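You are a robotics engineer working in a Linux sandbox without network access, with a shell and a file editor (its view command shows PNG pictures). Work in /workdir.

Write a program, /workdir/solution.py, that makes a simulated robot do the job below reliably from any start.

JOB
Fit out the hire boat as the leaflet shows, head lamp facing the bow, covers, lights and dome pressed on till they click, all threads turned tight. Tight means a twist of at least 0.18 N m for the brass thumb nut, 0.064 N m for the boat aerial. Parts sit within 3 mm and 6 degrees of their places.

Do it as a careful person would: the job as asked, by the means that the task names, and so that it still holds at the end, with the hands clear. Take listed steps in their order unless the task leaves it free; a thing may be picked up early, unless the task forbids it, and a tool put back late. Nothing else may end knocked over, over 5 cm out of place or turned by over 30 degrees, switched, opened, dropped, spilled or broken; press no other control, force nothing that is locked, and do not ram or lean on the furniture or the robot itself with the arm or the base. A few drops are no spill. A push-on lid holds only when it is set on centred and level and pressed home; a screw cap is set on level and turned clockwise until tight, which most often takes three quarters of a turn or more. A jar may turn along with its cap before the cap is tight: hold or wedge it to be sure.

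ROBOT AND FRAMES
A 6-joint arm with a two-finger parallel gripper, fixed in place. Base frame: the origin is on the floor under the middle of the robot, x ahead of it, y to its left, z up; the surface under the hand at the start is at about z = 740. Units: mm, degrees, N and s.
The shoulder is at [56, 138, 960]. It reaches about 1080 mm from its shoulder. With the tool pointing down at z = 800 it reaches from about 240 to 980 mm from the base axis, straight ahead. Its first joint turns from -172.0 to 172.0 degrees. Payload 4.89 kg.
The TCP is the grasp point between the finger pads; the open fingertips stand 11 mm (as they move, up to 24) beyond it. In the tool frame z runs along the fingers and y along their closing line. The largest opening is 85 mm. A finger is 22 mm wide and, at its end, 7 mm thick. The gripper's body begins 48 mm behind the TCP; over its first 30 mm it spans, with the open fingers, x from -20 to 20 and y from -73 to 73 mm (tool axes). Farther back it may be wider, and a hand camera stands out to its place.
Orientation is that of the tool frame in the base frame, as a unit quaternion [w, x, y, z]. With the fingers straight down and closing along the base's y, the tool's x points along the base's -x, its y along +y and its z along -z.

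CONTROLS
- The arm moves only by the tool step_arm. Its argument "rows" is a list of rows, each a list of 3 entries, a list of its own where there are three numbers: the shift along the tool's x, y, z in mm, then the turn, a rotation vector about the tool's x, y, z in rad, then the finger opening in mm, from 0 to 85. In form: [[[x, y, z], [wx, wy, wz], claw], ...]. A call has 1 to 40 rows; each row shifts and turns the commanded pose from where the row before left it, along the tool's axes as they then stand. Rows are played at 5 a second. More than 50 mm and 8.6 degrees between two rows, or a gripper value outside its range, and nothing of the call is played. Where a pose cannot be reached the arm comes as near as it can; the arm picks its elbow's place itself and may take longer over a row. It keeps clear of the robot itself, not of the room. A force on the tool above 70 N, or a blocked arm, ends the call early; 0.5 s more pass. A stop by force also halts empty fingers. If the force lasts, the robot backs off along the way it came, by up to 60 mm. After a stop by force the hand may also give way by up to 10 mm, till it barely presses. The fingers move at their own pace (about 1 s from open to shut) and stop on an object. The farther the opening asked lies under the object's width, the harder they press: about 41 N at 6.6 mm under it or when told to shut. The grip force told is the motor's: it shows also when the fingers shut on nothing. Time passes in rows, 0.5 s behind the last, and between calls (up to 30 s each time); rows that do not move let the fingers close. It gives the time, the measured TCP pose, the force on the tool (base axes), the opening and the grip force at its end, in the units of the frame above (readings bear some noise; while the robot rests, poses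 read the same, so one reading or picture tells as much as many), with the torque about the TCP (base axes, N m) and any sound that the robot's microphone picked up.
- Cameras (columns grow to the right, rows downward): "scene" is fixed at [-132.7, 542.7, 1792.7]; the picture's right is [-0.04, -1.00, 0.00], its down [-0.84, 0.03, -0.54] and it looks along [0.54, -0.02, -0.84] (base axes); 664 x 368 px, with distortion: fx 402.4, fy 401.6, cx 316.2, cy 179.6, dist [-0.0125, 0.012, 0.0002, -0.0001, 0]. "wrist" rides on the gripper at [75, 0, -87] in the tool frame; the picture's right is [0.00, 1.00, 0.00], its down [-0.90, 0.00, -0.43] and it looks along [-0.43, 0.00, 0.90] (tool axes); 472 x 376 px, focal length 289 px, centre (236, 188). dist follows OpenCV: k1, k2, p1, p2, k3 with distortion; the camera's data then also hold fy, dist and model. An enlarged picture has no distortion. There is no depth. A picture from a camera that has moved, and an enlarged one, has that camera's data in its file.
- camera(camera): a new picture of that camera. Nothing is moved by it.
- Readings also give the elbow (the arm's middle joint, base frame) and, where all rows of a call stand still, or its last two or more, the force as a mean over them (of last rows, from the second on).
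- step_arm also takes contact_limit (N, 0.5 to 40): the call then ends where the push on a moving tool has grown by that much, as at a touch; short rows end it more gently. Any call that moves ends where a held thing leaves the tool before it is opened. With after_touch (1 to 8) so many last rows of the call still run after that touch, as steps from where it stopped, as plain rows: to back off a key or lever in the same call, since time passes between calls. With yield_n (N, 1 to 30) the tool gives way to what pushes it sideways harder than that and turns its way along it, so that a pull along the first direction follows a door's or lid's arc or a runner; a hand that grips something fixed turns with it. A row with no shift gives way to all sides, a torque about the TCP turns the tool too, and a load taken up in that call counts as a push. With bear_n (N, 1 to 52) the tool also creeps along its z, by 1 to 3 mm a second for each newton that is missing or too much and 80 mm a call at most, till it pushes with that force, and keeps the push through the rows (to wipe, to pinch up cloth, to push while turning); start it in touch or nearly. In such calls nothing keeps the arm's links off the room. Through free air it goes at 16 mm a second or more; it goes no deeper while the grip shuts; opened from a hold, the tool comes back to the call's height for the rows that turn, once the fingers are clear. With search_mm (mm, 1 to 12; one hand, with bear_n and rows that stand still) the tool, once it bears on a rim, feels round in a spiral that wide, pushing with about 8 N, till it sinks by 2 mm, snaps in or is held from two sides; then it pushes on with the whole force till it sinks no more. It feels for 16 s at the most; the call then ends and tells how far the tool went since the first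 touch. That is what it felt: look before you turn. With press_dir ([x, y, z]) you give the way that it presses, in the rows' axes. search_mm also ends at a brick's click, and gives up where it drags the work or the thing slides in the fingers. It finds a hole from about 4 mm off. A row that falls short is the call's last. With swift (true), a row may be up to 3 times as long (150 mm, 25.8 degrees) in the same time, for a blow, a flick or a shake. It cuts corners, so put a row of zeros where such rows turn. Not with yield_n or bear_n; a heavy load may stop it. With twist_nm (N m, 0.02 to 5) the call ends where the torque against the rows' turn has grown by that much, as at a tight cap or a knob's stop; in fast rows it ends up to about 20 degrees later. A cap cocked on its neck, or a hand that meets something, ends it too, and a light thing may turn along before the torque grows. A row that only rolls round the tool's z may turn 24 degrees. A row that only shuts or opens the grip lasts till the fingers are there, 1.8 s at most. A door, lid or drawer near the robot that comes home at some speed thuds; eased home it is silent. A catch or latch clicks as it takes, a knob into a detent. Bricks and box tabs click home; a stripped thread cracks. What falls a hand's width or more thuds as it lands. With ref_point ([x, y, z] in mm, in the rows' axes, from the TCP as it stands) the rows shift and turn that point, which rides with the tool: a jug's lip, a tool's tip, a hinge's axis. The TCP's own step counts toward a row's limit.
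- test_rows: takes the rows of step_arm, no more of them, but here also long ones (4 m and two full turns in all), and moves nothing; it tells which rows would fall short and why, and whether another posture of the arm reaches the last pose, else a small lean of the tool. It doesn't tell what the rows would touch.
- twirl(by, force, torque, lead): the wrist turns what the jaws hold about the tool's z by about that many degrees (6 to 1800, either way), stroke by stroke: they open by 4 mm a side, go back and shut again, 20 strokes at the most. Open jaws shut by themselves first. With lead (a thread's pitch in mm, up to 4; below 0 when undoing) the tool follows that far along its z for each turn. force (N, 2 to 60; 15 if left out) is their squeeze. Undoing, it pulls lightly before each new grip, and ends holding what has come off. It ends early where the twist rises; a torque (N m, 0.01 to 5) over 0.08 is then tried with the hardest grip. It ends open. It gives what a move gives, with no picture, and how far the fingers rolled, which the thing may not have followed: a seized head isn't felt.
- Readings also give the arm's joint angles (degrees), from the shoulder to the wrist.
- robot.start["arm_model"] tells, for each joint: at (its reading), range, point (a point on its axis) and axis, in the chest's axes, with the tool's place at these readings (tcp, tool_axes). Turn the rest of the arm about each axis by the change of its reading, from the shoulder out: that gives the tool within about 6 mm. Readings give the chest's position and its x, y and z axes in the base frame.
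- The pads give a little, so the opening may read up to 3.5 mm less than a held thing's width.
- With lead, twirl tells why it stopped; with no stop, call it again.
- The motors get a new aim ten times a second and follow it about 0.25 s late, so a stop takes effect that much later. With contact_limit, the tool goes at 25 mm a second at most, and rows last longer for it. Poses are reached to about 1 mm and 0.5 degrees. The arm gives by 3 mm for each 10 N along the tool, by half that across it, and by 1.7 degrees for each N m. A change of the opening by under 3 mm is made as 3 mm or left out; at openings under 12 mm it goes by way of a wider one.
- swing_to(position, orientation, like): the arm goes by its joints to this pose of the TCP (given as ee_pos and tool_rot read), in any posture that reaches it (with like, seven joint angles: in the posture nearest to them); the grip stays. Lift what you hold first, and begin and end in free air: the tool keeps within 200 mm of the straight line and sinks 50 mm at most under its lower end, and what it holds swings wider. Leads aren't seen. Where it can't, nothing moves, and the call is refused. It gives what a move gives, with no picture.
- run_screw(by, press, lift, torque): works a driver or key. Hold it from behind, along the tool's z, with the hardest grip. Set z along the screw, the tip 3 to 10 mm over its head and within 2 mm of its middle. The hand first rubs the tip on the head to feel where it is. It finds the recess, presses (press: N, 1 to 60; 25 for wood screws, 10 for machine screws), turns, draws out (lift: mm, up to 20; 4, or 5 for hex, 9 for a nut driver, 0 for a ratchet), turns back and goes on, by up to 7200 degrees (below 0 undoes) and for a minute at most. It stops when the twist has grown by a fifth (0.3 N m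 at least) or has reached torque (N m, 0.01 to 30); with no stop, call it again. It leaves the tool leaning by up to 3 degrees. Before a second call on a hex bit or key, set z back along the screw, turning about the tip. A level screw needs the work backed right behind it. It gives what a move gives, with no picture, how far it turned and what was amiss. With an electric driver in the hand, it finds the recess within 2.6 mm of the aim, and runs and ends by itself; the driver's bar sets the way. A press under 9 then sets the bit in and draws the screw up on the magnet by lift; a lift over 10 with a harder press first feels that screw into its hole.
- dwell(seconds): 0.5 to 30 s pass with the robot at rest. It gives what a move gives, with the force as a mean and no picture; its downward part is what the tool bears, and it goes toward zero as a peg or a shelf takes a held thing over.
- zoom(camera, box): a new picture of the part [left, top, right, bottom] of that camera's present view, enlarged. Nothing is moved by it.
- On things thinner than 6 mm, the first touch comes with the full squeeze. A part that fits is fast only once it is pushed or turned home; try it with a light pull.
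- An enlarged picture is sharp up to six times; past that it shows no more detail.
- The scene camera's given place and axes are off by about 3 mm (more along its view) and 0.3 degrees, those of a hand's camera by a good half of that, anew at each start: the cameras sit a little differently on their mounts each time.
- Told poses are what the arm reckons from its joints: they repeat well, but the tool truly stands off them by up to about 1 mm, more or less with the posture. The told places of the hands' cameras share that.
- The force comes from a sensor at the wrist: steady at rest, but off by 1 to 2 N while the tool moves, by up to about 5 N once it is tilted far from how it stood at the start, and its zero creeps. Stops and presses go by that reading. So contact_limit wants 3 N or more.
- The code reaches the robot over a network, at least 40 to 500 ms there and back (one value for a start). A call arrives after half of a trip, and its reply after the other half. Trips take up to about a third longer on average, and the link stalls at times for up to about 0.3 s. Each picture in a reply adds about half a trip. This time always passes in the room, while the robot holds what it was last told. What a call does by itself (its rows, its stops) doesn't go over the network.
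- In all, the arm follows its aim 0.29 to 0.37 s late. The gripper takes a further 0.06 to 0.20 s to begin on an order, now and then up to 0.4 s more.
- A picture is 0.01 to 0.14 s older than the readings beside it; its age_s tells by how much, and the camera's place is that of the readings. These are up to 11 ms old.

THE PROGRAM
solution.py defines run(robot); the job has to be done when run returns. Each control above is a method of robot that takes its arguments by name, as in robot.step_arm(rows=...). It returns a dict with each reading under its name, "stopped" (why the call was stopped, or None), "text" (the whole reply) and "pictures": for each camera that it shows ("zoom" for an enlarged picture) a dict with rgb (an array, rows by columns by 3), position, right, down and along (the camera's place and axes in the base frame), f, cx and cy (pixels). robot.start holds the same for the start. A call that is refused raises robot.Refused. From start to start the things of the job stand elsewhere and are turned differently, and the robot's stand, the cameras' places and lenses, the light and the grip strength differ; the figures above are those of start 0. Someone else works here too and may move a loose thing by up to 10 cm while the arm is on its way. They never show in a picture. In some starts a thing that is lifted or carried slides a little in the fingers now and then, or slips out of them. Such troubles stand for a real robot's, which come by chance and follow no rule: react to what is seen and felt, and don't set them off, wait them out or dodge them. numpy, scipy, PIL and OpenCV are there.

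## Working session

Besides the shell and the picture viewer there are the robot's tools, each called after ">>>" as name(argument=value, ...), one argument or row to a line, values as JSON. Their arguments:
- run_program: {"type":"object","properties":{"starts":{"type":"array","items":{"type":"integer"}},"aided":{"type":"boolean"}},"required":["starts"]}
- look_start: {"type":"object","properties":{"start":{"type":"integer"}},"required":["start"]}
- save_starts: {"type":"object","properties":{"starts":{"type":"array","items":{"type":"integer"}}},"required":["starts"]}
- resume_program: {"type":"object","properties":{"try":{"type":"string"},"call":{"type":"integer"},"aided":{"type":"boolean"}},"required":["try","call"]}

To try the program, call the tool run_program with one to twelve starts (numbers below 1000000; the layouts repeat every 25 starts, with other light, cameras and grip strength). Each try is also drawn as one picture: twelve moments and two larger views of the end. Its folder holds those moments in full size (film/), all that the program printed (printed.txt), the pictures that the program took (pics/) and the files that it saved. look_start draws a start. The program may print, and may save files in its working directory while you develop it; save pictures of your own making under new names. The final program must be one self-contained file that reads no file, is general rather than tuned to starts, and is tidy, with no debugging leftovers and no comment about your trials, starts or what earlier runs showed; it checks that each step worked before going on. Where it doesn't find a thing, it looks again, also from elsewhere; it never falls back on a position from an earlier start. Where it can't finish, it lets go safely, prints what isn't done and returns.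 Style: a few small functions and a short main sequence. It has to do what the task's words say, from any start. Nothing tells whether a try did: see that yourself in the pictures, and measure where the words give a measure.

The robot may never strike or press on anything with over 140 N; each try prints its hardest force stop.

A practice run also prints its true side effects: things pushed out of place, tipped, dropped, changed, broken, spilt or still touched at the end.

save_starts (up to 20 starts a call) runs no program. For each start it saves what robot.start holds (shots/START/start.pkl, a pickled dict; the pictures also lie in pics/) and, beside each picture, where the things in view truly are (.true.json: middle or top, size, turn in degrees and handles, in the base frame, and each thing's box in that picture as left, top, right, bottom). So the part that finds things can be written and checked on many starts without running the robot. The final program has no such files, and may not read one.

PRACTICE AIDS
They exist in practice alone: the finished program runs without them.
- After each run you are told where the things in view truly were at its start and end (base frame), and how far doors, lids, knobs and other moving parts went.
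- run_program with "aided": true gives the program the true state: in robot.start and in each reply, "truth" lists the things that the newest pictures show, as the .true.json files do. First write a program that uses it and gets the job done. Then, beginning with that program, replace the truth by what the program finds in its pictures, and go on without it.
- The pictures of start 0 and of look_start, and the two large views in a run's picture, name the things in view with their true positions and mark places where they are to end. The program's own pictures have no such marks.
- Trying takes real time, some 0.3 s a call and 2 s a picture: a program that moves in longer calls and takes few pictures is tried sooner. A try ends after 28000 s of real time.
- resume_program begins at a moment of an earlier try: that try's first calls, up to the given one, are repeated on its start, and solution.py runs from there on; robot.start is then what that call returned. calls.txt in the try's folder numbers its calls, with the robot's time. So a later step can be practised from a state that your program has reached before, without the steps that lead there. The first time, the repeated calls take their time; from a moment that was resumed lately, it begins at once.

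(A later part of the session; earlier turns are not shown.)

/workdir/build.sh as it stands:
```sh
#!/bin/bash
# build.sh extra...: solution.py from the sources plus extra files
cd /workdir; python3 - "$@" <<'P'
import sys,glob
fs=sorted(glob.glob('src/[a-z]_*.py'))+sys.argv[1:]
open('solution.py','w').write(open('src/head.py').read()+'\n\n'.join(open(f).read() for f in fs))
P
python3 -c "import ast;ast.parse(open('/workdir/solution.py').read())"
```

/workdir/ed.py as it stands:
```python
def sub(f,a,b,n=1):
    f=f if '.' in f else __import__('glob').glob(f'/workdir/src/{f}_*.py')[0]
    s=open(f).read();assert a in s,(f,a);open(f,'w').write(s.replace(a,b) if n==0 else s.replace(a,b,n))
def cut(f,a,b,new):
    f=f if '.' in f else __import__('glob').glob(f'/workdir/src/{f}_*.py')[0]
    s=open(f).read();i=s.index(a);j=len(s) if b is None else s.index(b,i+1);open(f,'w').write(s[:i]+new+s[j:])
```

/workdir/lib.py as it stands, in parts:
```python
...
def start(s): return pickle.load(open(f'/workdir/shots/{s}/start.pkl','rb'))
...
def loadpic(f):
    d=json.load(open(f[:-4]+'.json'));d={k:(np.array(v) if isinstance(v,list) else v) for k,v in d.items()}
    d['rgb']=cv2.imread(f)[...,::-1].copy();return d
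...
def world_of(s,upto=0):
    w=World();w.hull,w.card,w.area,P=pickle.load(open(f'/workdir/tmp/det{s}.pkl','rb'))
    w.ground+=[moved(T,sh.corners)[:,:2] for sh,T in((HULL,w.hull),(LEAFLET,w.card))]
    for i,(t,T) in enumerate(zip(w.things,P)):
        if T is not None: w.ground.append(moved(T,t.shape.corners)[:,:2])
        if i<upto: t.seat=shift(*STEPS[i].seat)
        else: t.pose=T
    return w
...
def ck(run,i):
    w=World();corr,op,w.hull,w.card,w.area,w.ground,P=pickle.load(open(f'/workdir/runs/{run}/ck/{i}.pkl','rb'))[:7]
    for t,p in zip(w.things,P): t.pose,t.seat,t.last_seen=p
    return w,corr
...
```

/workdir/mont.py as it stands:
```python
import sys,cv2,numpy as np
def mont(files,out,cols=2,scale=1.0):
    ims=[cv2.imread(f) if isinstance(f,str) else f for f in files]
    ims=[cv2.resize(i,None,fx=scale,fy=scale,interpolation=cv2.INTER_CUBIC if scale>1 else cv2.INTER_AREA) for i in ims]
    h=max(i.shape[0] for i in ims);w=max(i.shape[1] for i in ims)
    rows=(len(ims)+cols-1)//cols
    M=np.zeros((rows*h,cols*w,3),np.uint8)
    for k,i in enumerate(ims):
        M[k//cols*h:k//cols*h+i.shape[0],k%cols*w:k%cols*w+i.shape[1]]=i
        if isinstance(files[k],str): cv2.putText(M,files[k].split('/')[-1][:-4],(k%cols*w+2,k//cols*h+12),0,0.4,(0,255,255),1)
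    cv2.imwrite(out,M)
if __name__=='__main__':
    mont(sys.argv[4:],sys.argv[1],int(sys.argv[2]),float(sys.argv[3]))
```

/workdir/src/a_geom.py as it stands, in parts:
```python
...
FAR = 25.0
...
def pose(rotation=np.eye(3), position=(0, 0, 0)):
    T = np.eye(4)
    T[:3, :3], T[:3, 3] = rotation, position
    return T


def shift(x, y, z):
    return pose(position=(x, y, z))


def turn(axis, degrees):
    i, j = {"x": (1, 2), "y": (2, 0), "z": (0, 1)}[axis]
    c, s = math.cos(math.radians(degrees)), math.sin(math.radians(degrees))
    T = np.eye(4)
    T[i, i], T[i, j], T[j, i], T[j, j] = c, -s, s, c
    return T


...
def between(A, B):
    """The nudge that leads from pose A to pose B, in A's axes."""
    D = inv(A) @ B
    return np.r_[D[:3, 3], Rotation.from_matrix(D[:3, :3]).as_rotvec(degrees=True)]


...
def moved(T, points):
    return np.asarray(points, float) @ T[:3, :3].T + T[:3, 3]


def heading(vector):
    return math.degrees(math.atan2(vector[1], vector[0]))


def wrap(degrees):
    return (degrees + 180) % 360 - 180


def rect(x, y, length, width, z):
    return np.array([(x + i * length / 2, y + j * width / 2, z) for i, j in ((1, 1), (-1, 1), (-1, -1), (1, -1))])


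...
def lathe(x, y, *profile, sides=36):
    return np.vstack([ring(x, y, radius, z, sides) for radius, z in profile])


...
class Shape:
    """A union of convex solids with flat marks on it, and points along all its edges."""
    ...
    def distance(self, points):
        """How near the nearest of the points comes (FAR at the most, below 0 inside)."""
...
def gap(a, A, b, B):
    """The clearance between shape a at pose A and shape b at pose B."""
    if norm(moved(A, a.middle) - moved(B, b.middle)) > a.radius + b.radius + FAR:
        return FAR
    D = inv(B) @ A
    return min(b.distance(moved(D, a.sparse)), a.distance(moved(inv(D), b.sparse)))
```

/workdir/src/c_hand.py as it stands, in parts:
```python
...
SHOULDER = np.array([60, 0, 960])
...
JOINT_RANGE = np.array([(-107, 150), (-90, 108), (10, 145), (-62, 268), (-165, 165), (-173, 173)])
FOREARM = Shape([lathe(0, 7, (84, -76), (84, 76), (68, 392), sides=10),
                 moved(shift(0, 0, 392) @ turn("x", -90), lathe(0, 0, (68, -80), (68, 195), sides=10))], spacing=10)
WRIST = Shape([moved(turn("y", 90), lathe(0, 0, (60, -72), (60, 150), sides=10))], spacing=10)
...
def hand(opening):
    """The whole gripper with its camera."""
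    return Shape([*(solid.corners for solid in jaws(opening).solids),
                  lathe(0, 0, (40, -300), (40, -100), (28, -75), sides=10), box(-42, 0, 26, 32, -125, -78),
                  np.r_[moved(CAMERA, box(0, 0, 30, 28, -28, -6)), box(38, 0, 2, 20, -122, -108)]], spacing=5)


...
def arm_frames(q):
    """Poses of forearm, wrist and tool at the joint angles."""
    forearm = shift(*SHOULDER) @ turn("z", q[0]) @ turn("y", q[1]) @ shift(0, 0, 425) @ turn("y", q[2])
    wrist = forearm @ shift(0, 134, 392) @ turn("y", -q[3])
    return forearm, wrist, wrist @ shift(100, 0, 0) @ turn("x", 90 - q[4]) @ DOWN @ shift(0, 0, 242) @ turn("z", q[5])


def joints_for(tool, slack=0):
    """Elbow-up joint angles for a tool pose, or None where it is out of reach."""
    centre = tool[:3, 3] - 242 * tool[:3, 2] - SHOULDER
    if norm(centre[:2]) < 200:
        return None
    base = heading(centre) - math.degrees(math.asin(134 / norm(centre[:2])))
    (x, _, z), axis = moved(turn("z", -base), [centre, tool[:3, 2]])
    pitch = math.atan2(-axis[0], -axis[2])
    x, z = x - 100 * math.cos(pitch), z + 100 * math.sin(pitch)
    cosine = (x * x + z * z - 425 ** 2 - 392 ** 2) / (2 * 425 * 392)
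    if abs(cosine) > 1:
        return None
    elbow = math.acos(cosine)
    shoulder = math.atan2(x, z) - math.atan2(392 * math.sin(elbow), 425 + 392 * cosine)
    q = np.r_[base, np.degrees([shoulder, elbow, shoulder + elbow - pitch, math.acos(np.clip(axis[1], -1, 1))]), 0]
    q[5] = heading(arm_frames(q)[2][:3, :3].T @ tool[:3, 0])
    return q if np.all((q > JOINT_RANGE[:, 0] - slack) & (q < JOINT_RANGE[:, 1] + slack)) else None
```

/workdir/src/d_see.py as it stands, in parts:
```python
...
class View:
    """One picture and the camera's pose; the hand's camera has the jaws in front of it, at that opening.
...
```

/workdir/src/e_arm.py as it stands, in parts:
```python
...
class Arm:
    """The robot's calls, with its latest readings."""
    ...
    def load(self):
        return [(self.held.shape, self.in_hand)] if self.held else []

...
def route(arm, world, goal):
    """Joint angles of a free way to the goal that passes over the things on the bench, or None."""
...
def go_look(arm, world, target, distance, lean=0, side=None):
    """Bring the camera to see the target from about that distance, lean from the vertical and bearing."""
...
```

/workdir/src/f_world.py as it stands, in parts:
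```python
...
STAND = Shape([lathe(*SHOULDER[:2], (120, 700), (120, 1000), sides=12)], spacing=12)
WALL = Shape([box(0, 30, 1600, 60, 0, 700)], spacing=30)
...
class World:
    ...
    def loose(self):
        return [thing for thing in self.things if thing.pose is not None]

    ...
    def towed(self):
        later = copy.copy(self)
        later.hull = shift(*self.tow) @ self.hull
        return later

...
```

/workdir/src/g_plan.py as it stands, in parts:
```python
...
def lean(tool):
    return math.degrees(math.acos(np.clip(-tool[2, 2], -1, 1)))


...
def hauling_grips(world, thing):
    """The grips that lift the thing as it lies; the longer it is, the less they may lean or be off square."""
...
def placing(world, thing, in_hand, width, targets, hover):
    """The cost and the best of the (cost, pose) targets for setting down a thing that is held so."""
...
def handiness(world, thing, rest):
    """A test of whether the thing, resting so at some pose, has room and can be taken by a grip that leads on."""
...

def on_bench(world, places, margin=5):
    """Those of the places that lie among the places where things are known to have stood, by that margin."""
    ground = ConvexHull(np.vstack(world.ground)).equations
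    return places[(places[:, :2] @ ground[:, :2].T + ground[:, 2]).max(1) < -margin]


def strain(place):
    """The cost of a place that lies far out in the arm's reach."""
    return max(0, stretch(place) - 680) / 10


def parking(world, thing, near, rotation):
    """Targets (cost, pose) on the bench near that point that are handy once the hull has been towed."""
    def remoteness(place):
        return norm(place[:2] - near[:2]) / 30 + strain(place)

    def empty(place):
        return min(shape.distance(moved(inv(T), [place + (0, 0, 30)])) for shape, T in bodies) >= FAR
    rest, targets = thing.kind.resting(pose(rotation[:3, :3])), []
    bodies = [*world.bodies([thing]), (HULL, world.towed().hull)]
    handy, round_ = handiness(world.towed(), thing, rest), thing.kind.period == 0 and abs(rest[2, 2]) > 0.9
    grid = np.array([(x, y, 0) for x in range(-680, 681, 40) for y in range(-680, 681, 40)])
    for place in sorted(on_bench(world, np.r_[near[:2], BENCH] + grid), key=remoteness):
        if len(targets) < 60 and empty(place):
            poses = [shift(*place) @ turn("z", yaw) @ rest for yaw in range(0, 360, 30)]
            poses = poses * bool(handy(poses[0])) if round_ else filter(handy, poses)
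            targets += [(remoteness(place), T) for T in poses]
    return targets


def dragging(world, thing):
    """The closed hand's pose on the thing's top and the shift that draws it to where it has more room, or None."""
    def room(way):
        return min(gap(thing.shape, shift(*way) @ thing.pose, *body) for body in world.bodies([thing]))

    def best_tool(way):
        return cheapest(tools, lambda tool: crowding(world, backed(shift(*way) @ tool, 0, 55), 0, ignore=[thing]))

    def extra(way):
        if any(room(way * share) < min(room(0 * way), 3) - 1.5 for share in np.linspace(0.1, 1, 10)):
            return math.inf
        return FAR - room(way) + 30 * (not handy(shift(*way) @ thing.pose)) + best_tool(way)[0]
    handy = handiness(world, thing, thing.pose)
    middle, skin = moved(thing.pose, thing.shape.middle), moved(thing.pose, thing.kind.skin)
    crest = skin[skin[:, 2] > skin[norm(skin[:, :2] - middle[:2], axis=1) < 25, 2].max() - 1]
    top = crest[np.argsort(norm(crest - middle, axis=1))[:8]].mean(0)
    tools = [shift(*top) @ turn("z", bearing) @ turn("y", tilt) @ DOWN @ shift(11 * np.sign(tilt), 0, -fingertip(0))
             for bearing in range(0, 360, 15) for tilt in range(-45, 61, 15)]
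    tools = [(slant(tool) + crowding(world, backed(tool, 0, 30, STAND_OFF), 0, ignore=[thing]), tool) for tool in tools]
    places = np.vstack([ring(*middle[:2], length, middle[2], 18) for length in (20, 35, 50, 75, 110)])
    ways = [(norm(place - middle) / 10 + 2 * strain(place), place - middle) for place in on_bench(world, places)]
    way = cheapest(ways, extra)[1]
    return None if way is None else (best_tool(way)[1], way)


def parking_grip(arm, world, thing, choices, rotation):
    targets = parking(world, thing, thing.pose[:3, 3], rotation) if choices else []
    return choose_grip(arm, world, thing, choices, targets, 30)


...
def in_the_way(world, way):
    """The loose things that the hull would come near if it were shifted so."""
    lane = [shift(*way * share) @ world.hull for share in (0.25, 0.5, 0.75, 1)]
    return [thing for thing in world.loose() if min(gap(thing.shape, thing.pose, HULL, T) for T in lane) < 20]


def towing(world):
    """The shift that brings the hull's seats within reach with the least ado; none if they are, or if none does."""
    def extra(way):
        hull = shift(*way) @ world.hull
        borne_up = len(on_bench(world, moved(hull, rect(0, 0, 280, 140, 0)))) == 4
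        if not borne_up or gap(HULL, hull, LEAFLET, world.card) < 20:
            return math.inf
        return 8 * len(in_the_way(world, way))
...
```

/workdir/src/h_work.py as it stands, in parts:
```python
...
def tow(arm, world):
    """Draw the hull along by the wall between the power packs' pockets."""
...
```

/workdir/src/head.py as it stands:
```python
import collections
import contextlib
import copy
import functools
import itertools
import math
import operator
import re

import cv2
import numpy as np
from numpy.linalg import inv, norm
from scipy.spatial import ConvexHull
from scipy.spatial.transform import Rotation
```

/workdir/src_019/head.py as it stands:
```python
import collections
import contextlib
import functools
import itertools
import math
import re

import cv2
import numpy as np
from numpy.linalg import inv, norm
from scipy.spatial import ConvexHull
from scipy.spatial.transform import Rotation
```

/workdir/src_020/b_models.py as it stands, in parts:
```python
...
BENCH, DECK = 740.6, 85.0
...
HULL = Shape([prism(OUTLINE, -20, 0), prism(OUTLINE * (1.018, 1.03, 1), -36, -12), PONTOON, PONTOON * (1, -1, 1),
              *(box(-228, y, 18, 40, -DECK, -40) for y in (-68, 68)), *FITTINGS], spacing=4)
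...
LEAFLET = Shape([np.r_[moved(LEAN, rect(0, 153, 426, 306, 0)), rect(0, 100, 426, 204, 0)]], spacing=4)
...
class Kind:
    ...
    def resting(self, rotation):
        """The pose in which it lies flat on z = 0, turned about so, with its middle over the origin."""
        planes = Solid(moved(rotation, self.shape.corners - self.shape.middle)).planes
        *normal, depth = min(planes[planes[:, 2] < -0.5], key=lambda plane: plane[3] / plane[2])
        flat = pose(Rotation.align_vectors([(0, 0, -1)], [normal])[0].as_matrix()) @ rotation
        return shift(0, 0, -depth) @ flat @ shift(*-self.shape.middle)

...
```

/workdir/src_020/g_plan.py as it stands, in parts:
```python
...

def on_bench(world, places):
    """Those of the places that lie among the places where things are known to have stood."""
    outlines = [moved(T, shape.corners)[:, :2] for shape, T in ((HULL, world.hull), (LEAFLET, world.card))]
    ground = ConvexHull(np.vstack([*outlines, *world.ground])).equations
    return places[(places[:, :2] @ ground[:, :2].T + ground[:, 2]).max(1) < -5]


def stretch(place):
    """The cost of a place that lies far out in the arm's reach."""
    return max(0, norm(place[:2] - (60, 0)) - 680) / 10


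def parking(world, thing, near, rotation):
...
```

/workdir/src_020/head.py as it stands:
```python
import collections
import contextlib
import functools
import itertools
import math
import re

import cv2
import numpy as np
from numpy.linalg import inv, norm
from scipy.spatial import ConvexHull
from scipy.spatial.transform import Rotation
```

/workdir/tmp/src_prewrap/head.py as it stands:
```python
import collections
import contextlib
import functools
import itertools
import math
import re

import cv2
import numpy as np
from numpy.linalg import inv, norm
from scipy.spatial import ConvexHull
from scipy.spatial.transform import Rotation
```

```bash
cd /workdir && grep -h -B2 -A2 "meet the robot" runs/013_start6/log.txt runs/014_start11/log.txt runs/016_start29/log.txt runs/018_start75/log.txt runs/018_start79/log.txt | cut -c1-220; cat > z1.py <<'E'
from lib import *
w,corr=ck('024_start48','tow')
pickle.dump((w.hull,w.card,w.area,[t.pose for t in w.things]),open('tmp/det23.pkl','wb'))
for t in w.things: print(t.kind.name,t.pose[:3,3].round(),moved(inv(w.area),t.pose[:3,3]).round())
print(w.area)
E
python3 z1.py; ls runs/024_start48/pics | sed -n '40,70p' | tr '\n' ' '
```

```text
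[20]     step_arm {}  F [1.1, -0.5, 0.9] M [0.12, 0.16, -0.04] w 85.3 | None | out of reach, approached as far as the arm can: row 7 (row 7: the arm would meet the robot's body; short by 27.0 mm and 0.0 degrees)
[23]     step_arm {}  F [1.1, -0.2, 1.4] M [0.07, 0.19, -0.04] w 85.3 | None | out of reach, approached as far as the arm can: row 4 (row 4: the arm would meet the robot's body; short by 40.0 mm and 4.0 degrees)
[31] survey missing []
[31] == step 0 begins after call 31
--
[273] motor cover at [1016.1  -74.9  763. ] right tilt 60 cost 0 skew 0 clock 561.2 real 857
[276]  !! confirm something has been moved w [0.0, 65.9, 65.9]
[289]     step_arm {}  F [0.0, 0.6, 0.4] M [-0.08, -0.01, -0.01] w 65.9 | None | out of reach, approached as far as the arm can: row 1 (row 1: the arm would meet the robot's body; short by 7.0 mm and 1.0 degrees)
[292]     step_arm {}  F [0.2, 0.2, 0.5] M [-0.01, 0.02, 0.0] w 65.9 | None | out of reach, approached as far as the arm can: row 1 (row 1: the arm would meet the robot's body; short by 28.0 mm and 8.0 degrees)
[318]   searched 42 calls; missing ['motor cover']
[318]  !! plan it can't be found w [65.9, 65.9, 65.9]
--
[740]   searched 3 calls; missing []
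[740] green light at [  47.6 -789.6  751.4] right tilt 60 cost 13 skew 0 clock 2033.0 real 3195
[741]     step_arm {}  F [1.0, -0.8, 1.5] M [0.2, 0.18, -0.03] w 43.2 | None | out of reach, approached as far as the arm can: row 10 (row 10: the arm would meet the robot's body; short by 3.0 mm and 1.0 degrees)
[744]   confirm [ 0.  -0.4 -0.4  1.8  0.  -0. ] like 0.72
[744]  !! pick it lies otherwise than planned for w [0.0, 43.2, 43.2]
[744] green light at [  48.2 -789.6  751.4] right tilt 60 cost 13 skew 0 clock 2038.9 real 3203
[745]     step_arm {}  F [1.3, -0.6, 1.8] M [0.18, 0.22, -0.05] w 43.2 | None | out of reach, approached as far as the arm can: row 1 (row 1: the arm would meet the robot's body; short by 10.0 mm and 5.0 degrees)
[748]   confirm [ 0.   0.   0.1  0.2 -0.  -0. ] like 0.73
[748]  !! pick it lies otherwise than planned for w [43.2, 43.2, 43.2]
[748] green light at [  48.2 -789.6  751.4] right tilt 60 cost 13 skew 0 clock 2043.5 real 3208
[749]     step_arm {}  F [1.1, -0.9, 1.7] M [0.21, 0.19, -0.03] w 43.2 | None | out of reach, approached as far as the arm can: row 1 (row 1: the arm would meet the robot's body; short by 10.0 mm and 5.0 degrees)
[752]   confirm [ 0. -0. -0.  0.  0. -0.] like 0.73
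[752]  !! pick it lies otherwise than planned for w [43.2, 43.2, 43.2]
[752] green light at [  48.2 -789.6  751.4] right tilt 60 cost 13 skew 0 clock 2048.1 real 3214
[753]     step_arm {}  F [1.0, -0.7, 1.9] M [0.19, 0.19, -0.03] w 43.2 | None | out of reach, approached as far as the arm can: row 1 (row 1: the arm would meet the robot's body; short by 10.0 mm and 5.0 degrees)
[756]   confirm [ 0.  -0.  -0.1 -0.   0.   0. ] like 0.73
[756]  !! pick it lies otherwise than planned for w [43.2, 43.2, 43.2]
[756] green light at [  48.2 -789.6  751.4] right tilt 60 cost 13 skew 0 clock 2052.7 real 3220
[757]     step_arm {}  F [1.1, -0.6, 1.9] M [0.19, 0.2, -0.04] w 43.2 | None | out of reach, approached as far as the arm can: row 1 (row 1: the arm would meet the robot's body; short by 10.0 mm and 5.0 degrees)
[760]   confirm [ 0.   0.   0.1 -0.   0.   0. ] like 0.73
[760]  !! pick it lies otherwise than planned for w [43.2, 43.2, 43.2]
[760] green light at [  48.2 -789.6  751.4] right tilt 60 cost 13 skew 0 clock 2057.3 real 3226
[761]     step_arm {}  F [1.0, -0.6, 1.8] M [0.19, 0.18, -0.03] w 43.2 | None | out of reach, approached as far as the arm can: row 1 (row 1: the arm would meet the robot's body; short by 10.0 mm and 5.0 degrees)
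[764]   confirm [ 0.   0.  -0.  -0.1  0.   0. ] like 0.73
[764]  !! pick it lies otherwise than planned for w [43.2, 43.2, 43.2]
[764] green light at [  48.1 -789.6  751.4] right tilt 60 cost 13 skew 0 clock 2061.9 real 3232
[765]     step_arm {}  F [1.2, -0.7, 1.8] M [0.2, 0.21, -0.03] w 43.2 | None | out of reach, approached as far as the arm can: row 1 (row 1: the arm would meet the robot's body; short by 10.0 mm and 5.0 degrees)
[768]   confirm [ 0. -0. -0.  0. -0. -0.] like 0.73
[768]  !! pick it lies otherwise than planned for w [43.2, 43.2, 43.2]
[768] green light at [  48.2 -789.6  751.4] right tilt 60 cost 13 skew 0 clock 2066.5 real 3237
[769]     step_arm {}  F [1.1, -0.7, 1.8] M [0.19, 0.19, -0.04] w 43.2 | None | out of reach, approached as far as the arm can: row 1 (row 1: the arm would meet the robot's body; short by 10.0 mm and 5.0 degrees)
[772]   confirm [ 0. -0. -0. -0.  0.  0.] like 0.72
[772]  !! pick it lies otherwise than planned for w [43.2, 43.2, 43.2]
--
[261] trouble it slipped out of the fingers
[262] LANDED cowl from h 244 dist 71 z [800.0, 842.0] tilt 0 hull [-101. -161.   -4.]
[275]     step_arm {}  F [-0.8, 0.9, 0.8] M [-0.02, 0.06, -0.11] w 85.0 | None | out of reach, approached as far as the arm can: row 13 (row 13: the arm would meet the robot's body; short by 14.0 mm and 2.0 degrees)
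[275] handle at [612.6 185.8 740. ] mount tilt 0 cost 2 skew 0 clock 466.8 real 569
[279]   confirm [ 0.2  1.1  0.   0.   0.  -0.9] like 0.78
--
[424]     step_arm {}  F [-0.6, -0.2, 0.1] M [0.02, -0.09, 0.04] w 84.1 | None | heard: thud
[451]   examine cowl NOT THERE [1083.5 -294.3  756. ] n2 like 0.08 true d1541 tilt90
[485]     step_arm {}  F [0.3, 0.6, -0.1] M [-0.08, 0.02, -0.01] w 84.1 | None | out of reach, approached as far as the arm can: row 35 (row 35: the arm would meet the robot's body; short by 24.0 mm and 6.0 degrees)
[489]   examine cowl NOT THERE [ 859.7 -342.1  756. ] n2 like 0.05 true d1344 tilt90
[489]   searched 66 calls; missing ['cowl']
--
[587]  !! plan it can't be found w [38.0, 38.0, 38.0]
[605]   examine thumb nut NOT THERE [449.6 797.8 754.9] n3 like 0.03 true d335 tilt0
[606]     step_arm {} dz=85.1 F [-1.0, -3.2, -1.2] M [0.41, -0.22, 0.33] w 38.0 | None | out of reach, approached as far as the arm can: row 19 (row 19: the arm would meet the robot's body; short by 32.0 mm and 1.0 degre
[648]   examine thumb nut NOT THERE [501.6 534.1 839.9] n4 like 0.02 true d83 tilt0
[654]   searched 64 calls; missing ['thumb nut']
--
[774]   searched 51 calls; missing ['thumb nut']
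[774]  !! plan it can't be found w [38.0, 38.0, 38.0]
[781]     step_arm {} dz=73.8 F [0.3, -2.0, -0.5] M [0.27, -0.03, 0.18] w 38.0 | None | out of reach, approached as far as the arm can: row 6 (row 6: the arm would meet the robot's body; short by 16.0 mm and 1.0 degrees)
[782]     step_arm {} dz=73.4 F [-0.5, -2.1, -0.5] M [0.29, -0.12, 0.15] w 38.0 | None | out of reach, approached as far as the arm can: row 1 (row 1: the arm would meet the robot's body; short by 26.0 mm and 4.0 degrees
[807]   examine thumb nut NOT THERE [561.7 743.8 754.9] n3 like -1.00 true d302 tilt0
[825]   examine thumb nut NOT THERE [246.1 808.  754.9] n4 like 0.07 true d410 tilt0
--
[924]   searched 45 calls; missing ['red light']
[924]  !! plan it can't be found w [43.2, 43.5, 43.5]
[931]     step_arm {}  F [0.0, 0.4, 0.9] M [-0.04, 0.1, -0.06] w 43.2 | None | out of reach, approached as far as the arm can: row 6 (row 6: the arm would meet the robot's body; short by 6.0 mm and 0.0 degrees)
[960]   examine red light NOT THERE [736.7 248.4 837. ] n4 like 0.17 true d172 tilt0
[992]   examine red light NOT THERE [720.6 242.1 837. ] n4 like 0.16 true d167 tilt0
--
[1123]   searched 54 calls; missing ['red light']
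[1123]  !! plan it can't be found w [43.5, 43.5, 43.5]
[1127]     step_arm {}  F [0.5, 0.0, -0.1] M [0.04, 0.1, 0.01] w 43.5 | None | out of reach, approached as far as the arm can: row 17 (row 17: the arm would meet the robot's body; short by 36.0 mm and 7.0 degrees)
[1128]     step_arm {}  F [0.3, 0.2, -0.6] M [0.04, 0.03, -0.02] w 43.5 | None | out of reach, approached as far as the arm can: row 1 (row 1: the arm would meet the robot's body; short by 26.0 mm and 7.0 degrees)
[1129]     step_arm {}  F [-0.6, -0.1, 0.3] M [0.02, -0.05, 0.0] w 43.5 | None | out of reach, approached as far as the arm can: row 8 (row 8: the arm would meet the robot's body; short by 5.0 mm and 2.0 degrees)
[1154]   examine red light NOT THERE [742.  241.7 840.1] n4 like 0.15 true d168 tilt0
[1170]   examine red light NOT THERE [736.4 255.6 840.1] n4 like 0.17 true d180 tilt0
power pack [824. 155. 741.] [ 292. -105.    0.]
power pack [1118.   19.  741.] [607. -27.   0.]
speed controller [809. -68. 741.] [ 420. -289.    0.]
radio receiver [977.  27. 741.] [ 492. -109.    0.]
drive motor [171. 585. 741.] [-486. -178.    0.]
drive motor [385. 523. 741.] [-281.  -93.    0.]
motor cover [249. 621. 741.] [-448. -101.    0.]
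motor cover [331. 676. 741.] [-418.   -7.    0.]
cowl [518. 288. 741.] [ -29. -193.    0.]
handle [825.  12. 741.] [ 383. -216.    0.]
thumb nut [955. 210. 741.] [360.  20.   0.]
thumb nut [1044.   71.  741.] [517. -33.   0.]
aerial [376. 451. 741.] [-242. -155.    0.]
hopper [286. 528. 741.] [-361. -151.    0.]
hopper [571. 709. 741.] [-251.  168.    0.]
head lamp [ 949. -124.  741.] [ 564. -245.    0.]
green light [1086.  120.  752.] [518.  31.  12.]
red light [863. 359. 752.] [195.  78.  12.]
dome [988. 130. 741.] [436. -22.   0.]
[[  0.78   0.63   0.   661.56]
 [ -0.63   0.78   0.   420.18]
 [  0.     0.     1.   740.6 ]
 [  0.     0.     0.     1.  ]]
070_wrist.png 073_wrist.json 073_wrist.png 077_wrist.json 077_wrist.png 085_wrist.json 085_wrist.png 088_wrist.json 088_wrist.png 089_zoom.json 089_zoom.png 093_wrist.json 093_wrist.png 097_wrist.json 097_wrist.png 101_zoom.json 101_zoom.png 104_zoom.json 104_zoom.png 108_zoom.json 108_zoom.png 111_zoom.json 111_zoom.png 115_wrist.json 115_wrist.png 116_zoom.json 116_zoom.png 124_wrist.json 124_wrist.png 127_wrist.json 127_wrist.png 
```

```bash
cd /workdir && cat > z2.py <<'E'
from lib import *
import lib
w,corr=ck('024_start48','tow')
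t=w.things[8];t.pose=None
UP=Shape([lathe(0,138,(70,-70),(70,495),sides=10)],spacing=10)
for run,n in(('024_start48',62),('024_start48',68),('024_start98',62)):
    f=sorted(glob.glob(f'runs/{run}/pics/*_wrist.json'))
    print([x[-14:-11] for x in f][10:24])
p=loadpic('runs/024_start48/pics/062_wrist.png')
v=View(p);print(v.tool,joints_for(v.tool))
class A: joints=joints_for(v.tool);width=62;opening=62;held=None;tool=v.tool;load=lambda s:[]
def trav(arm,world,tool):
    goal=joints_for(tool,2);path=route(arm,world,goal)
    for q in path:
        U=shift(*SHOULDER)@turn('z',q[0])@turn('y',q[1]);f,wr,tl=arm_frames(q)
        print(q.round(),tl[:3,3].round(),gap(hand(62),tl,UP,U),gap(WRIST,wr,UP,U),gap(hand(62),tl,FOREARM,f),gap(hand(62),tl,STAND,np.eye(4)),gap(WRIST,wr,STAND,np.eye(4)))
lib.travel=trav
go_look(A(),w,np.array([595,132,761.]),2.4*t.shape.radius,44,270)
E
python3 z2.py
```

```text
['035', '038', '042', '046', '047', '056', '060', '070', '073', '077', '085', '088', '093', '097']
['035', '038', '042', '046', '047', '056', '060', '070', '073', '077', '085', '088', '093', '097']
['034', '037', '041', '045', '046', '055', '059', '069', '072', '076', '081', '085', '094', '098']Traceback (most recent call last):
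  File "/workdir/z2.py", line 9, in <module>
    p=loadpic('runs/024_start48/pics/062_wrist.png')
  File "/workdir/lib.py", line 11, in loadpic
    d=json.load(open(f[:-4]+'.json'));d={k:(np.array(v) if isinstance(v,list) else v) for k,v in d.items()}
                ~~~~^^^^^^^^^^^^^^^^
FileNotFoundError: [Errno 2] No such file or directory: 'runs/024_start48/pics/062_wrist.json'
```

```bash
cd /workdir && sed -i "s/062_wrist/060_wrist/" z2.py && cat y17.py && python3 z2.py
```

```text
from lib import *
def pics(run):
    calls=[l.split() for l in open(f'runs/{run}/calls.txt') if l[0].isdigit()]
    cam=[int(c[0]) for c in calls if c[-1] in('camera','zoom')]
    fs=[f for f in sorted(glob.glob(f'runs/{run}/pics/*.png'),key=lambda f:int(f.split('/')[-1].split('_')[0])) if '/000_' not in f]
    assert len(fs)==len(cam),(len(fs),len(cam));return dict(zip(cam,fs))
if __name__=='__main__':
  for run in sys.argv[1:]:
    P=pics(run);out=[];t0=time.time()
    for f in sorted(glob.glob(f'runs/{run}/ck/p*.pkl'),key=lambda f:int(f.split('/p')[-1][:-4])):
        n=int(f.split('/p')[-1][:-4])
        if n not in P or 'wrist' not in P[n]: continue
        w,corr=ck(run,f'p{n}');v=View(loadpic(P[n]),corr,30)
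        if norm(v.project(w.hull[:3,3])-v.centre)>70: continue
        res=[]
        for off in np.vstack([ring(0,0,r,0,1+r//3) for r in (0,14,34)]):
            st=shift(*off)@level(w.hull,BENCH+DECK);T=settle(BOAT,st,[v],w.bodies([BOAT],st),(12,8,5,3))
            res.append((norm(between(w.hull,T)[:2]),support(HULL_TOP,T,v,w.bodies([BOAT],T)),np.concatenate([borne(HULL_TOP, T, v, w.bodies([BOAT], T), 250), *[borne(t.kind.shape, T @ t.seat, v, w.bodies([t], T), 40, PLAY) for t in w.mounted()]]).mean()))
        r=np.array(res);g=r[:,0]<2.5;b=r[:,0]>5
        out.append(f'{len(w.mounted())}:'+'/'.join('%d-%d'%(100*r[g,k].max(initial=0),100*r[b,k].max(initial=0)) for k in (1,2)))
    print(run,' '.join(out),'t',round(time.time()-t0))
['035', '038', '042', '046', '047', '056', '060', '070', '073', '077', '085', '088', '093', '097']
['035', '038', '042', '046', '047', '056', '060', '070', '073', '077', '085', '088', '093', '097']
['034', '037', '041', '045', '046', '055', '059', '069', '072', '076', '081', '085', '094', '098']
[[ -1.    -0.01   0.   590.7 ]
 [ -0.01   1.     0.   131.83]
 [ -0.     0.    -1.   796.96]
 [  0.     0.     0.     1.  ]] [ -0.24  25.51 115.57 141.27  89.99  -0.86]
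[ -0.  21. 114. 136.  90.  -1.] [591. 132. 834.] 25.0 25.0 -5.153027336875766 25.0 25.0
[ -0.  18. 112. 130.  90.  -1.] [591. 132. 871.] 25.0 25.0 -5.95877106669127 25.0 25.0
[ -0.  15. 110. 125.  90.  -1.] [591. 132. 907.] 25.0 25.0 -6.134951444465287 25.0 25.0
[ -0.  12. 107. 119.  90.  -1.] [591. 132. 944.] 25.0 25.0 -5.676715804889341 25.0 25.0
[  2.  12. 109. 122.  93.  -6.] [587. 139. 936.] 25.0 25.0 -6.769795556115412 25.0 25.0
[  4.  12. 110. 125.  95. -11.] [583. 147. 928.] 25.0 25.0 -7.02704871937857 25.0 25.0
[  6.  13. 112. 128.  98. -16.] [578. 154. 922.] 25.0 25.0 -6.929504062018168 25.0 25.0
[  8.  13. 113. 131. 101. -21.] [574. 161. 916.] 25.0 25.0 -7.2779157154213685 25.0 25.0
[ 10.  13. 115. 134. 104. -27.] [568. 168. 911.] 25.0 25.0 -6.625860830286115 25.0 25.0
[ 12.  13. 116. 136. 106. -32.] [563. 175. 906.] 25.0 25.0 -5.521902447723619 25.0 25.0
[ 14.  14. 118. 139. 109. -37.] [557. 182. 903.] 25.0 25.0 -4.249995433848731 25.0 25.0
[ 16.  14. 119. 142. 112. -42.] [551. 189. 900.] 25.0 25.0 -4.350683362940856 25.0 25.0
[ 18.  14. 120. 145. 114. -47.] [544. 195. 898.] 25.0 25.0 -4.71942088544472 25.0 25.0
[ 20.  14. 122. 148. 117. -52.] [537. 201. 897.] 25.0 25.0 -5.715039546884725 25.0 25.0
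[ 22.  15. 123. 151. 120. -58.] [530. 207. 897.] 25.0 25.0 -6.250909388881155 25.0 25.0
[ 24.  15. 125. 154. 123. -63.] [522. 213. 897.] 25.0 25.0 -6.4068127169521745 25.0 25.0
[ 26.  15. 126. 157. 125. -68.] [513. 218. 898.] 25.0 25.0 -6.260972804244702 25.0 25.0
[ 28.  15. 128. 159. 128. -73.] [504. 223. 900.] 25.0 25.0 -6.042781260556872 25.0 25.0
[ 30.  16. 129. 162. 131. -78.] [494. 228. 903.] 25.0 25.0 -6.818260249810798 25.0 25.0
[ 33.  16. 131. 165. 133. -83.] [484. 232. 906.] 25.0 25.0 -7.123935736493181 25.0 25.0
[ 35.  16. 132. 168. 136. -88.] [473. 236. 910.] 25.0 25.0 -6.868794156595754 25.0 25.0
[ 37.  16. 134. 171. 139. -94.] [462. 239. 914.] 25.0 25.0 -6.546684712669332 25.0 25.0
[ 39.  17. 135. 174. 142. -99.] [451. 242. 919.] 25.0 25.0 -5.686028367045225 25.0 25.0
[  41.   17.  137.  177.  144. -104.] [438. 243. 924.] 25.0 25.0 -4.48394689523316 25.0 25.0
[  43.   17.  138.  180.  147. -109.] [426. 245. 930.] 25.0 25.0 -8.557335420071922 25.0 25.0
[  45.   18.  140.  182.  150. -114.] [413. 245. 937.] 25.0 25.0 -12.013676262417448 25.0 25.0
[  47.   18.  141.  185.  152. -119.] [400. 245. 943.] 25.0 25.0 -16.387792444973684 25.0 25.0
[  47.   26.  141.  194.  152. -119.] [400. 245. 903.] 25.0 25.0 -16.608532755513508 25.0 25.0
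```

```bash
cd /workdir && cat > tmp/probe.py <<'E'
def run(robot):
    import pickle
    arm=Arm(robot);out=[];rng=np.random.default_rng(int(np.asarray(robot.start['pictures']['wrist']['rgb']).sum()))
    q0=arm.joints.copy()
    while len(out)<450:
        q=np.array([q0[0],rng.uniform(-10,70),rng.uniform(30,145),rng.uniform(40,230),rng.uniform(100,160) if rng.random()<.7 else rng.uniform(25,100),rng.uniform(-170,170)])
        T=arm_frames(q)[2]
        if lean(T)>68 or T[2,3]<750 or T[2,3]>1150 or joints_for(T) is None or abs(joints_for(T)-q).max()>1: continue
        if gap(hand(60),T,STAND,np.eye(4))<5: continue
        if q[3]<150 and q[2]<120 and rng.random()<.8: continue
        path=[arm.tool]+[arm_frames(q0+(q-q0)*s)[2] for s in np.linspace(0,1,13)[1:]]
        rows=[]
        for A,B in zip(path,path[1:]):
            d=between(A,B);rows.append([d[:3].tolist(),np.radians(d[3:]).tolist(),85.])
        try: r=robot.test_rows(rows=rows)
        except robot.Refused as e: continue
        out.append((q0,q,r['text']))
    pickle.dump(out,open('probe.pkl','wb'))
E
./build.sh tmp/probe.py
```

```text
(no output)
```

>>> run_program(
  starts=[0,1],
  aided=true,
)

```text
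start 0: the program ran to its end; ended at 50 s after 451 calls; force stops 0; side effects: none; picture: runs/025_start0/film.png
truly, at the start (base frame, mm): hire boat hull middle [562.0, 421.0, 827.0], turned -45.0 degrees; boat power pack middle [947.0, 165.0, 763.0], turned -36.0 degrees; boat power pack middle [760.0, 71.0, 763.0], turned 134.0 degrees; radio receiver middle [764.0, 451.0, 760.0], turned -1.0 degrees; speed controller middle [635.0, 578.0, 760.0], turned 18.0 degrees; drive motor middle [111.0, 576.0, 764.0], turned -166.0 degrees; drive motor middle [176.0, 705.0, 764.0], turned -124.0 degrees; bait hopper middle [224.0, 852.0, 767.0], turned -40.0 degrees; bait hopper middle [512.0, 781.0, 767.0], turned 165.0 degrees; boat cowl middle [338.0, 388.0, 761.0], turned 133.0 degrees; boat handle middle [559.0, 154.0, 761.0], turned 144.0 degrees; motor cover middle [393.0, 710.0, 760.0], turned 7.0 degrees; motor cover middle [254.0, 601.0, 760.0], turned -36.0 degrees; brass thumb nut middle [809.0, 139.0, 748.0], turned 103.0 degrees; brass thumb nut middle [714.0, 156.0, 748.0], turned 20.0 degrees; red side light middle [949.0, 252.0, 751.0], turned -23.0 degrees
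truly, at the end (base frame, mm): hire boat hull middle [562.0, 421.0, 827.0], turned -45.0 degrees; boat power pack middle [947.0, 165.0, 763.0], turned -36.0 degrees; boat power pack middle [760.0, 71.0, 763.0], turned 134.0 degrees; radio receiver middle [764.0, 451.0, 760.0], turned -1.0 degrees; speed controller middle [635.0, 578.0, 760.0], turned 18.0 degrees; drive motor middle [111.0, 576.0, 764.0], turned -166.0 degrees; drive motor middle [176.0, 705.0, 764.0], turned -124.0 degrees; bait hopper middle [224.0, 852.0, 767.0], turned -40.0 degrees; bait hopper middle [512.0, 781.0, 767.0], turned 165.0 degrees; boat cowl middle [338.0, 388.0, 761.0], turned 133.0 degrees; boat handle middle [559.0, 154.0, 761.0], turned 144.0 degrees; motor cover middle [393.0, 710.0, 760.0], turned 7.0 degrees; motor cover middle [254.0, 601.0, 760.0], turned -36.0 degrees; brass thumb nut middle [809.0, 139.0, 748.0], turned 103.0 degrees; brass thumb nut middle [714.0, 156.0, 748.0], turned 20.0 degrees; red side light middle [949.0, 252.0, 751.0], turned -23.0 degrees

start 1: the program ran to its end; ended at 223 s after 451 calls; force stops 0; side effects: none; picture: runs/025_start1/film.png
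truly, at the start (base frame, mm): hire boat hull middle [591.0, 383.0, 827.0], turned -43.0 degrees; boat power pack middle [773.0, 84.0, 763.0], turned 77.0 degrees; boat power pack middle [869.0, -64.0, 763.0], turned 166.0 degrees; radio receiver middle [1059.0, 233.0, 760.0], turned 101.0 degrees; speed controller middle [841.0, 168.0, 760.0], turned 150.0 degrees; drive motor middle [545.0, 638.0, 764.0], turned 161.0 degrees; drive motor middle [164.0, 690.0, 764.0], turned 28.0 degrees; bait hopper middle [374.0, 596.0, 767.0], turned -135.0 degrees; bait hopper middle [416.0, 812.0, 767.0], turned 148.0 degrees; boat cowl middle [373.0, 368.0, 761.0], turned -43.0 degrees; boat handle middle [551.0, 156.0, 761.0], turned -17.0 degrees; motor cover middle [111.0, 612.0, 760.0], turned -10.0 degrees; motor cover middle [216.0, 595.0, 760.0], turned 125.0 degrees; brass thumb nut middle [925.0, 240.0, 748.0], turned 123.0 degrees; brass thumb nut middle [877.0, 127.0, 748.0], turned 134.0 degrees; red side light middle [767.0, 463.0, 751.0], turned -57.0 degrees
truly, at the end (base frame, mm): hire boat hull middle [591.0, 383.0, 827.0], turned -43.0 degrees; boat power pack middle [773.0, 84.0, 763.0], turned 77.0 degrees; boat power pack middle [869.0, -64.0, 763.0], turned 166.0 degrees; radio receiver middle [1059.0, 233.0, 760.0], turned 101.0 degrees; speed controller middle [841.0, 168.0, 760.0], turned 150.0 degrees; drive motor middle [545.0, 638.0, 764.0], turned 161.0 degrees; drive motor middle [164.0, 690.0, 764.0], turned 28.0 degrees; bait hopper middle [374.0, 596.0, 767.0], turned -135.0 degrees; bait hopper middle [416.0, 812.0, 767.0], turned 148.0 degrees; boat cowl middle [373.0, 368.0, 761.0], turned -43.0 degrees; boat handle middle [551.0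, 156.0, 761.0], turned -17.0 degrees; motor cover middle [111.0, 612.0, 760.0], turned -10.0 degrees; motor cover middle [216.0, 595.0, 760.0], turned 125.0 degrees; brass thumb nut middle [925.0, 240.0, 748.0], turned 123.0 degrees; brass thumb nut middle [877.0, 127.0, 748.0], turned 134.0 degrees; red side light middle [767.0, 463.0, 751.0], turned -57.0 degrees
```

```bash
cd /workdir && cat > z3.py <<'E'
from lib import *
D=sum((pickle.load(open(f'runs/025_start{s}/probe.pkl','rb')) for s in (0,1)),[])
print(collections.Counter(re.sub(r'[-\d.]+','#',t)[:160] for _,_,t in D).most_common(8))
TUBE=Shape([FOREARM.solids[0].corners],spacing=10);UP=Shape([lathe(0,138,(70,-70),(70,495),sides=10)],spacing=10)
rows=[]
for q0,q,t in D:
    bad="robot's body" in t
    f,wr,tl=arm_frames(q);U=shift(*SHOULDER)@turn('z',q[0])@turn('y',q[1])
    rows.append((bad,*q[1:],gap(hand(85),tl,TUBE,f),gap(hand(85),tl,UP,U),gap(WRIST,wr,UP,U),gap(hand(85),tl,STAND,np.eye(4))))
R=np.array(rows);np.set_printoptions(precision=0,suppress=True,threshold=10000)
B=R[R[:,0]>0];print(len(B));print(B[np.argsort(B[:,6])][-45:]);G=R[R[:,0]==0];print(G[np.argsort(G[:,6])][:15])
E
python3 z3.py
```

```text
[('every row is in reach', 878), ("would fall short: row # (row #: the arm would meet the robot's body; short by # mm and # degrees; no clear posture reaches the last pose from here; it does with", 13), ("would fall short: row #, # (row #: the arm would meet the robot's body; short by # mm and # degrees; no clear posture reaches the last pose from here; it does w", 9)]
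22
[[   1.   52.  140.  225.  153. -132.  -16.   25.   25.   25.]
 [   1.   49.  132.  187.  156.   81.    9.   25.   25.   25.]
 [   1.   28.  137.  188.  151.   55.   10.   25.   25.   25.]
 [   1.   29.  115.  165.  154. -140.   13.   25.   25.   25.]
 [   1.   35.  117.  178.  152.   64.   17.   25.   25.   25.]
 [   1.   28.  137.  169.  148.   46.   19.   25.   25.   25.]
 [   1.   11.  145.  182.  148. -118.   19.   25.   25.   25.]
 [   1.   -8.  129.   83.  151.   45.   19.   25.   25.   25.]
 [   1.   37.  120.  154.  158.   97.   22.   25.   25.   25.]
 [   1.   59.   83.  162.  154.   73.   25.   25.   25.   25.]
 [   1.   55.   93.  154.  150.   61.   25.   25.   25.   25.]
 [   1.   -0.  130.  144.  147. -120.   25.   25.   25.   25.]
 [   1.   13.  121.  102.  153.   69.   25.   25.   25.   25.]
 [   1.   20.  125.  154.  151.   82.   25.   25.   25.   25.]
 [   1.   51.   86.  152.  152. -111.   25.   25.   25.   25.]
 [   1.   40.   91.  124.  158.   88.   25.   25.   25.   25.]
 [   1.    5.  144.  137.  154.  -95.   25.   25.   25.   25.]
 [   1.   55.   77.  147.  155.   84.   25.   25.   25.   25.]
 [   1.   17.   90.   98.  152.   59.   25.   25.   25.   25.]
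 [   1.   56.   36.  113.  155.   84.   25.   25.   25.   25.]
 [   1.   15.  124.  117.  153.   64.   25.   25.   25.   25.]
 [   1.    0.  130.  130.  149. -104.   25.   25.   25.   25.]]
[[   0.   22.  144.  185.  153.  -44.  -14.   25.   25.   25.]
 [   0.   12.  143.  168.  154.  -65.   -6.   25.   25.   25.]
 [   0.   45.  138.  203.  142.  -53.   -5.   25.   25.   25.]
 [   0.   27.  134.  171.  150.  -56.   -1.   25.   25.   25.]
 [   0.   44.  137.  214.  148.  118.    1.   25.   25.   25.]
 [   0.    4.  143.  161.  154.  -72.    2.   25.   25.   25.]
 [   0.   29.  142.  219.  133.  -54.    2.   25.   25.   25.]
 [   0.   59.   90.  203.  138.  -72.    2.   25.   25.   25.]
 [   0.   46.  139.  217.  141.  -82.    3.   25.   25.   25.]
 [   0.   46.  113.  188.  153.  109.    4.   25.   25.   25.]
 [   0.   14.  144.  184.  155.  138.    4.   25.   25.   25.]
 [   0.   49.  129.  229.   62.  -38.    5.   25.   25.   25.]
 [   0.   46.  130.  183.  154.  137.    5.   25.   25.   25.]
 [   0.   16.  137.  197.  147.  144.    5.   25.   25.   25.]
 [   0.   55.  126.  226.  139. -141.    6.   25.   25.   25.]]
```

```bash
cd /workdir && cat ed.py && cat > e5.py <<'E'
from ed import *
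sub('c','''    return q if np.all((q > JOINT_RANGE[:, 0] - slack) & (q < JOINT_RANGE[:, 1] + slack)) else None''',
'''    meets_wrist = q[4] > 145 + slack and abs(wrap(2 * (q[5] - 68))) < 70
    in_range = np.all((q > JOINT_RANGE[:, 0] - slack) & (q < JOINT_RANGE[:, 1] + slack))
    return q if in_range and not meets_wrist else None''')
cut('g','def on_bench','def strain','''def on_bench(world, places):
    """Which of the places lie among the places where things are known to have stood."""
    ground = ConvexHull(np.vstack(world.ground)).equations
    return (places[:, :2] @ ground[:, :2].T + ground[:, 2]).max(1) < -5


def lane(world, way):
    """The hull's shape and poses while it is shifted so."""
    return [(HULL, shift(*way * share) @ world.hull) for share in (0.25, 0.5, 0.75, 1) if way.any()]


''')
cut('g','def parking(','def dragging','''def parking(world, thing, near, rotation):
    """Targets (cost, pose) on the bench near that point that are out of the hull's way and handy once it is towed."""
    def remoteness(place):
        return norm(place[:2] - near[:2]) / 30 + strain(place)

    def empty(place):
        return min(shape.distance(moved(inv(T), [place + (0, 0, 30)])) for shape, T in bodies) >= FAR

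    def rated(T):
        room = min(gap(thing.shape, T, *body) for body in bodies)
        return (FAR - room) / 2 if room > 14 and on_bench(world, moved(T, core)).all() and handy(T) else math.inf
    rest, core = thing.kind.resting(pose(rotation[:3, :3])), 0.6 * thing.shape.corners + 0.4 * thing.shape.middle
    bodies, targets = world.bodies([thing]) + lane(world, world.tow), []
    handy, round_ = handiness(world.towed(), thing, rest), thing.kind.period == 0 and abs(rest[2, 2]) > 0.9
    grid = np.r_[near[:2], BENCH] + [(x, y, 0) for x in range(-680, 681, 40) for y in range(-680, 681, 40)]
    for place in sorted(grid[on_bench(world, grid)], key=remoteness):
        if len(targets) < 60 and empty(place):
            poses = [shift(*place) @ turn("z", yaw) @ rest for yaw in range(0, 360, 30)]
            costs = itertools.repeat(rated(poses[0])) if round_ else map(rated, poses)
            targets += [(remoteness(place) + cost, T) for cost, T in zip(costs, poses) if cost < math.inf]
    return targets


''')
sub('g','''    ways = [(norm(place - middle) / 10 + 2 * strain(place), place - middle) for place in on_bench(world, places)]
''','''    places = places[on_bench(world, places)]
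    ways = [(norm(place - middle) / 10 + 2 * strain(place), place - middle) for place in places]
''')
sub('g','''    lane = [shift(*way * share) @ world.hull for share in (0.25, 0.5, 0.75, 1)]
    return [thing for thing in world.loose() if min(gap(thing.shape, thing.pose, HULL, T) for T in lane) < 20]''',
'''    return [thing for thing in world.loose()
            if any(gap(thing.shape, thing.pose, *body) < 10 for body in lane(world, way))]''')
sub('g','''        borne_up = len(on_bench(world, moved(hull, rect(0, 0, 280, 140, 0)))) == 4
        if not borne_up or gap(HULL, hull, LEAFLET, world.card) < 20:''','''        if not on_bench(world, moved(hull, rect(0, 0, 280, 140, 0))).all() or gap(HULL, hull, LEAFLET, world.card) < 20:''')
E
python3 e5.py; cat > z4.py <<'E'
from lib import *
class A: joints=np.zeros(6)
def topview(w,name):
    im=np.full((900,1400,3),255,np.uint8);P=lambda p:(moved(inv(w.area),p)[:,:2]*(1,-1)+(700,450)).astype(np.int32)
    g=np.vstack(w.ground);cv2.polylines(im,[cv2.convexHull(P(np.c_[g,g[:,0]*0]))],True,(0,200,0))
    for sh,T in w.bodies():
        if sh is not WALL: cv2.polylines(im,[cv2.convexHull(P(moved(T,sh.corners)))],True,(0,0,0))
    cv2.imwrite(name,im)
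def tow_plan(w):
    for _ in range(9):
        t0=time.time();w.tow=towing(w)
        if not w.tow.any(): break
        t=next(iter(in_the_way(w,w.tow)),None)
        if t is None: print('tow',w.tow);w.hull=shift(*w.tow)@w.hull;continue
        g=parking_grip(A,w,t,hauling_grips(w,t),t.pose)
        if g is None: print('no grip',t.kind.name,time.time()-t0);return
        T=placing(w,t,inv(g.tool),g.width,parking(w,t,t.pose[:3,3],t.pose),30)[1];print(w.tow,t.kind.name,T[:3,3],heading(T[:,0]),time.time()-t0);t.pose=T
if __name__=='__main__':
    w=world_of(23);tow_plan(w);topview(w,'tmp/a.png')
E
python3 z4.py
```

```text
def sub(f,a,b,n=1):
    f=f if '.' in f else __import__('glob').glob(f'/workdir/src/{f}_*.py')[0]
    s=open(f).read();assert a in s,(f,a);open(f,'w').write(s.replace(a,b) if n==0 else s.replace(a,b,n))
def cut(f,a,b,new):
    f=f if '.' in f else __import__('glob').glob(f'/workdir/src/{f}_*.py')[0]
    s=open(f).read();i=s.index(a);j=len(s) if b is None else s.index(b,i+1);open(f,'w').write(s[:i]+new+s[j:])
[-147.98  -72.98    0.  ] cowl [682.68 210.09 740.6 ] -149.280014477713 6.656765937805176
tow [-147.98  -72.98    0.  ]
```

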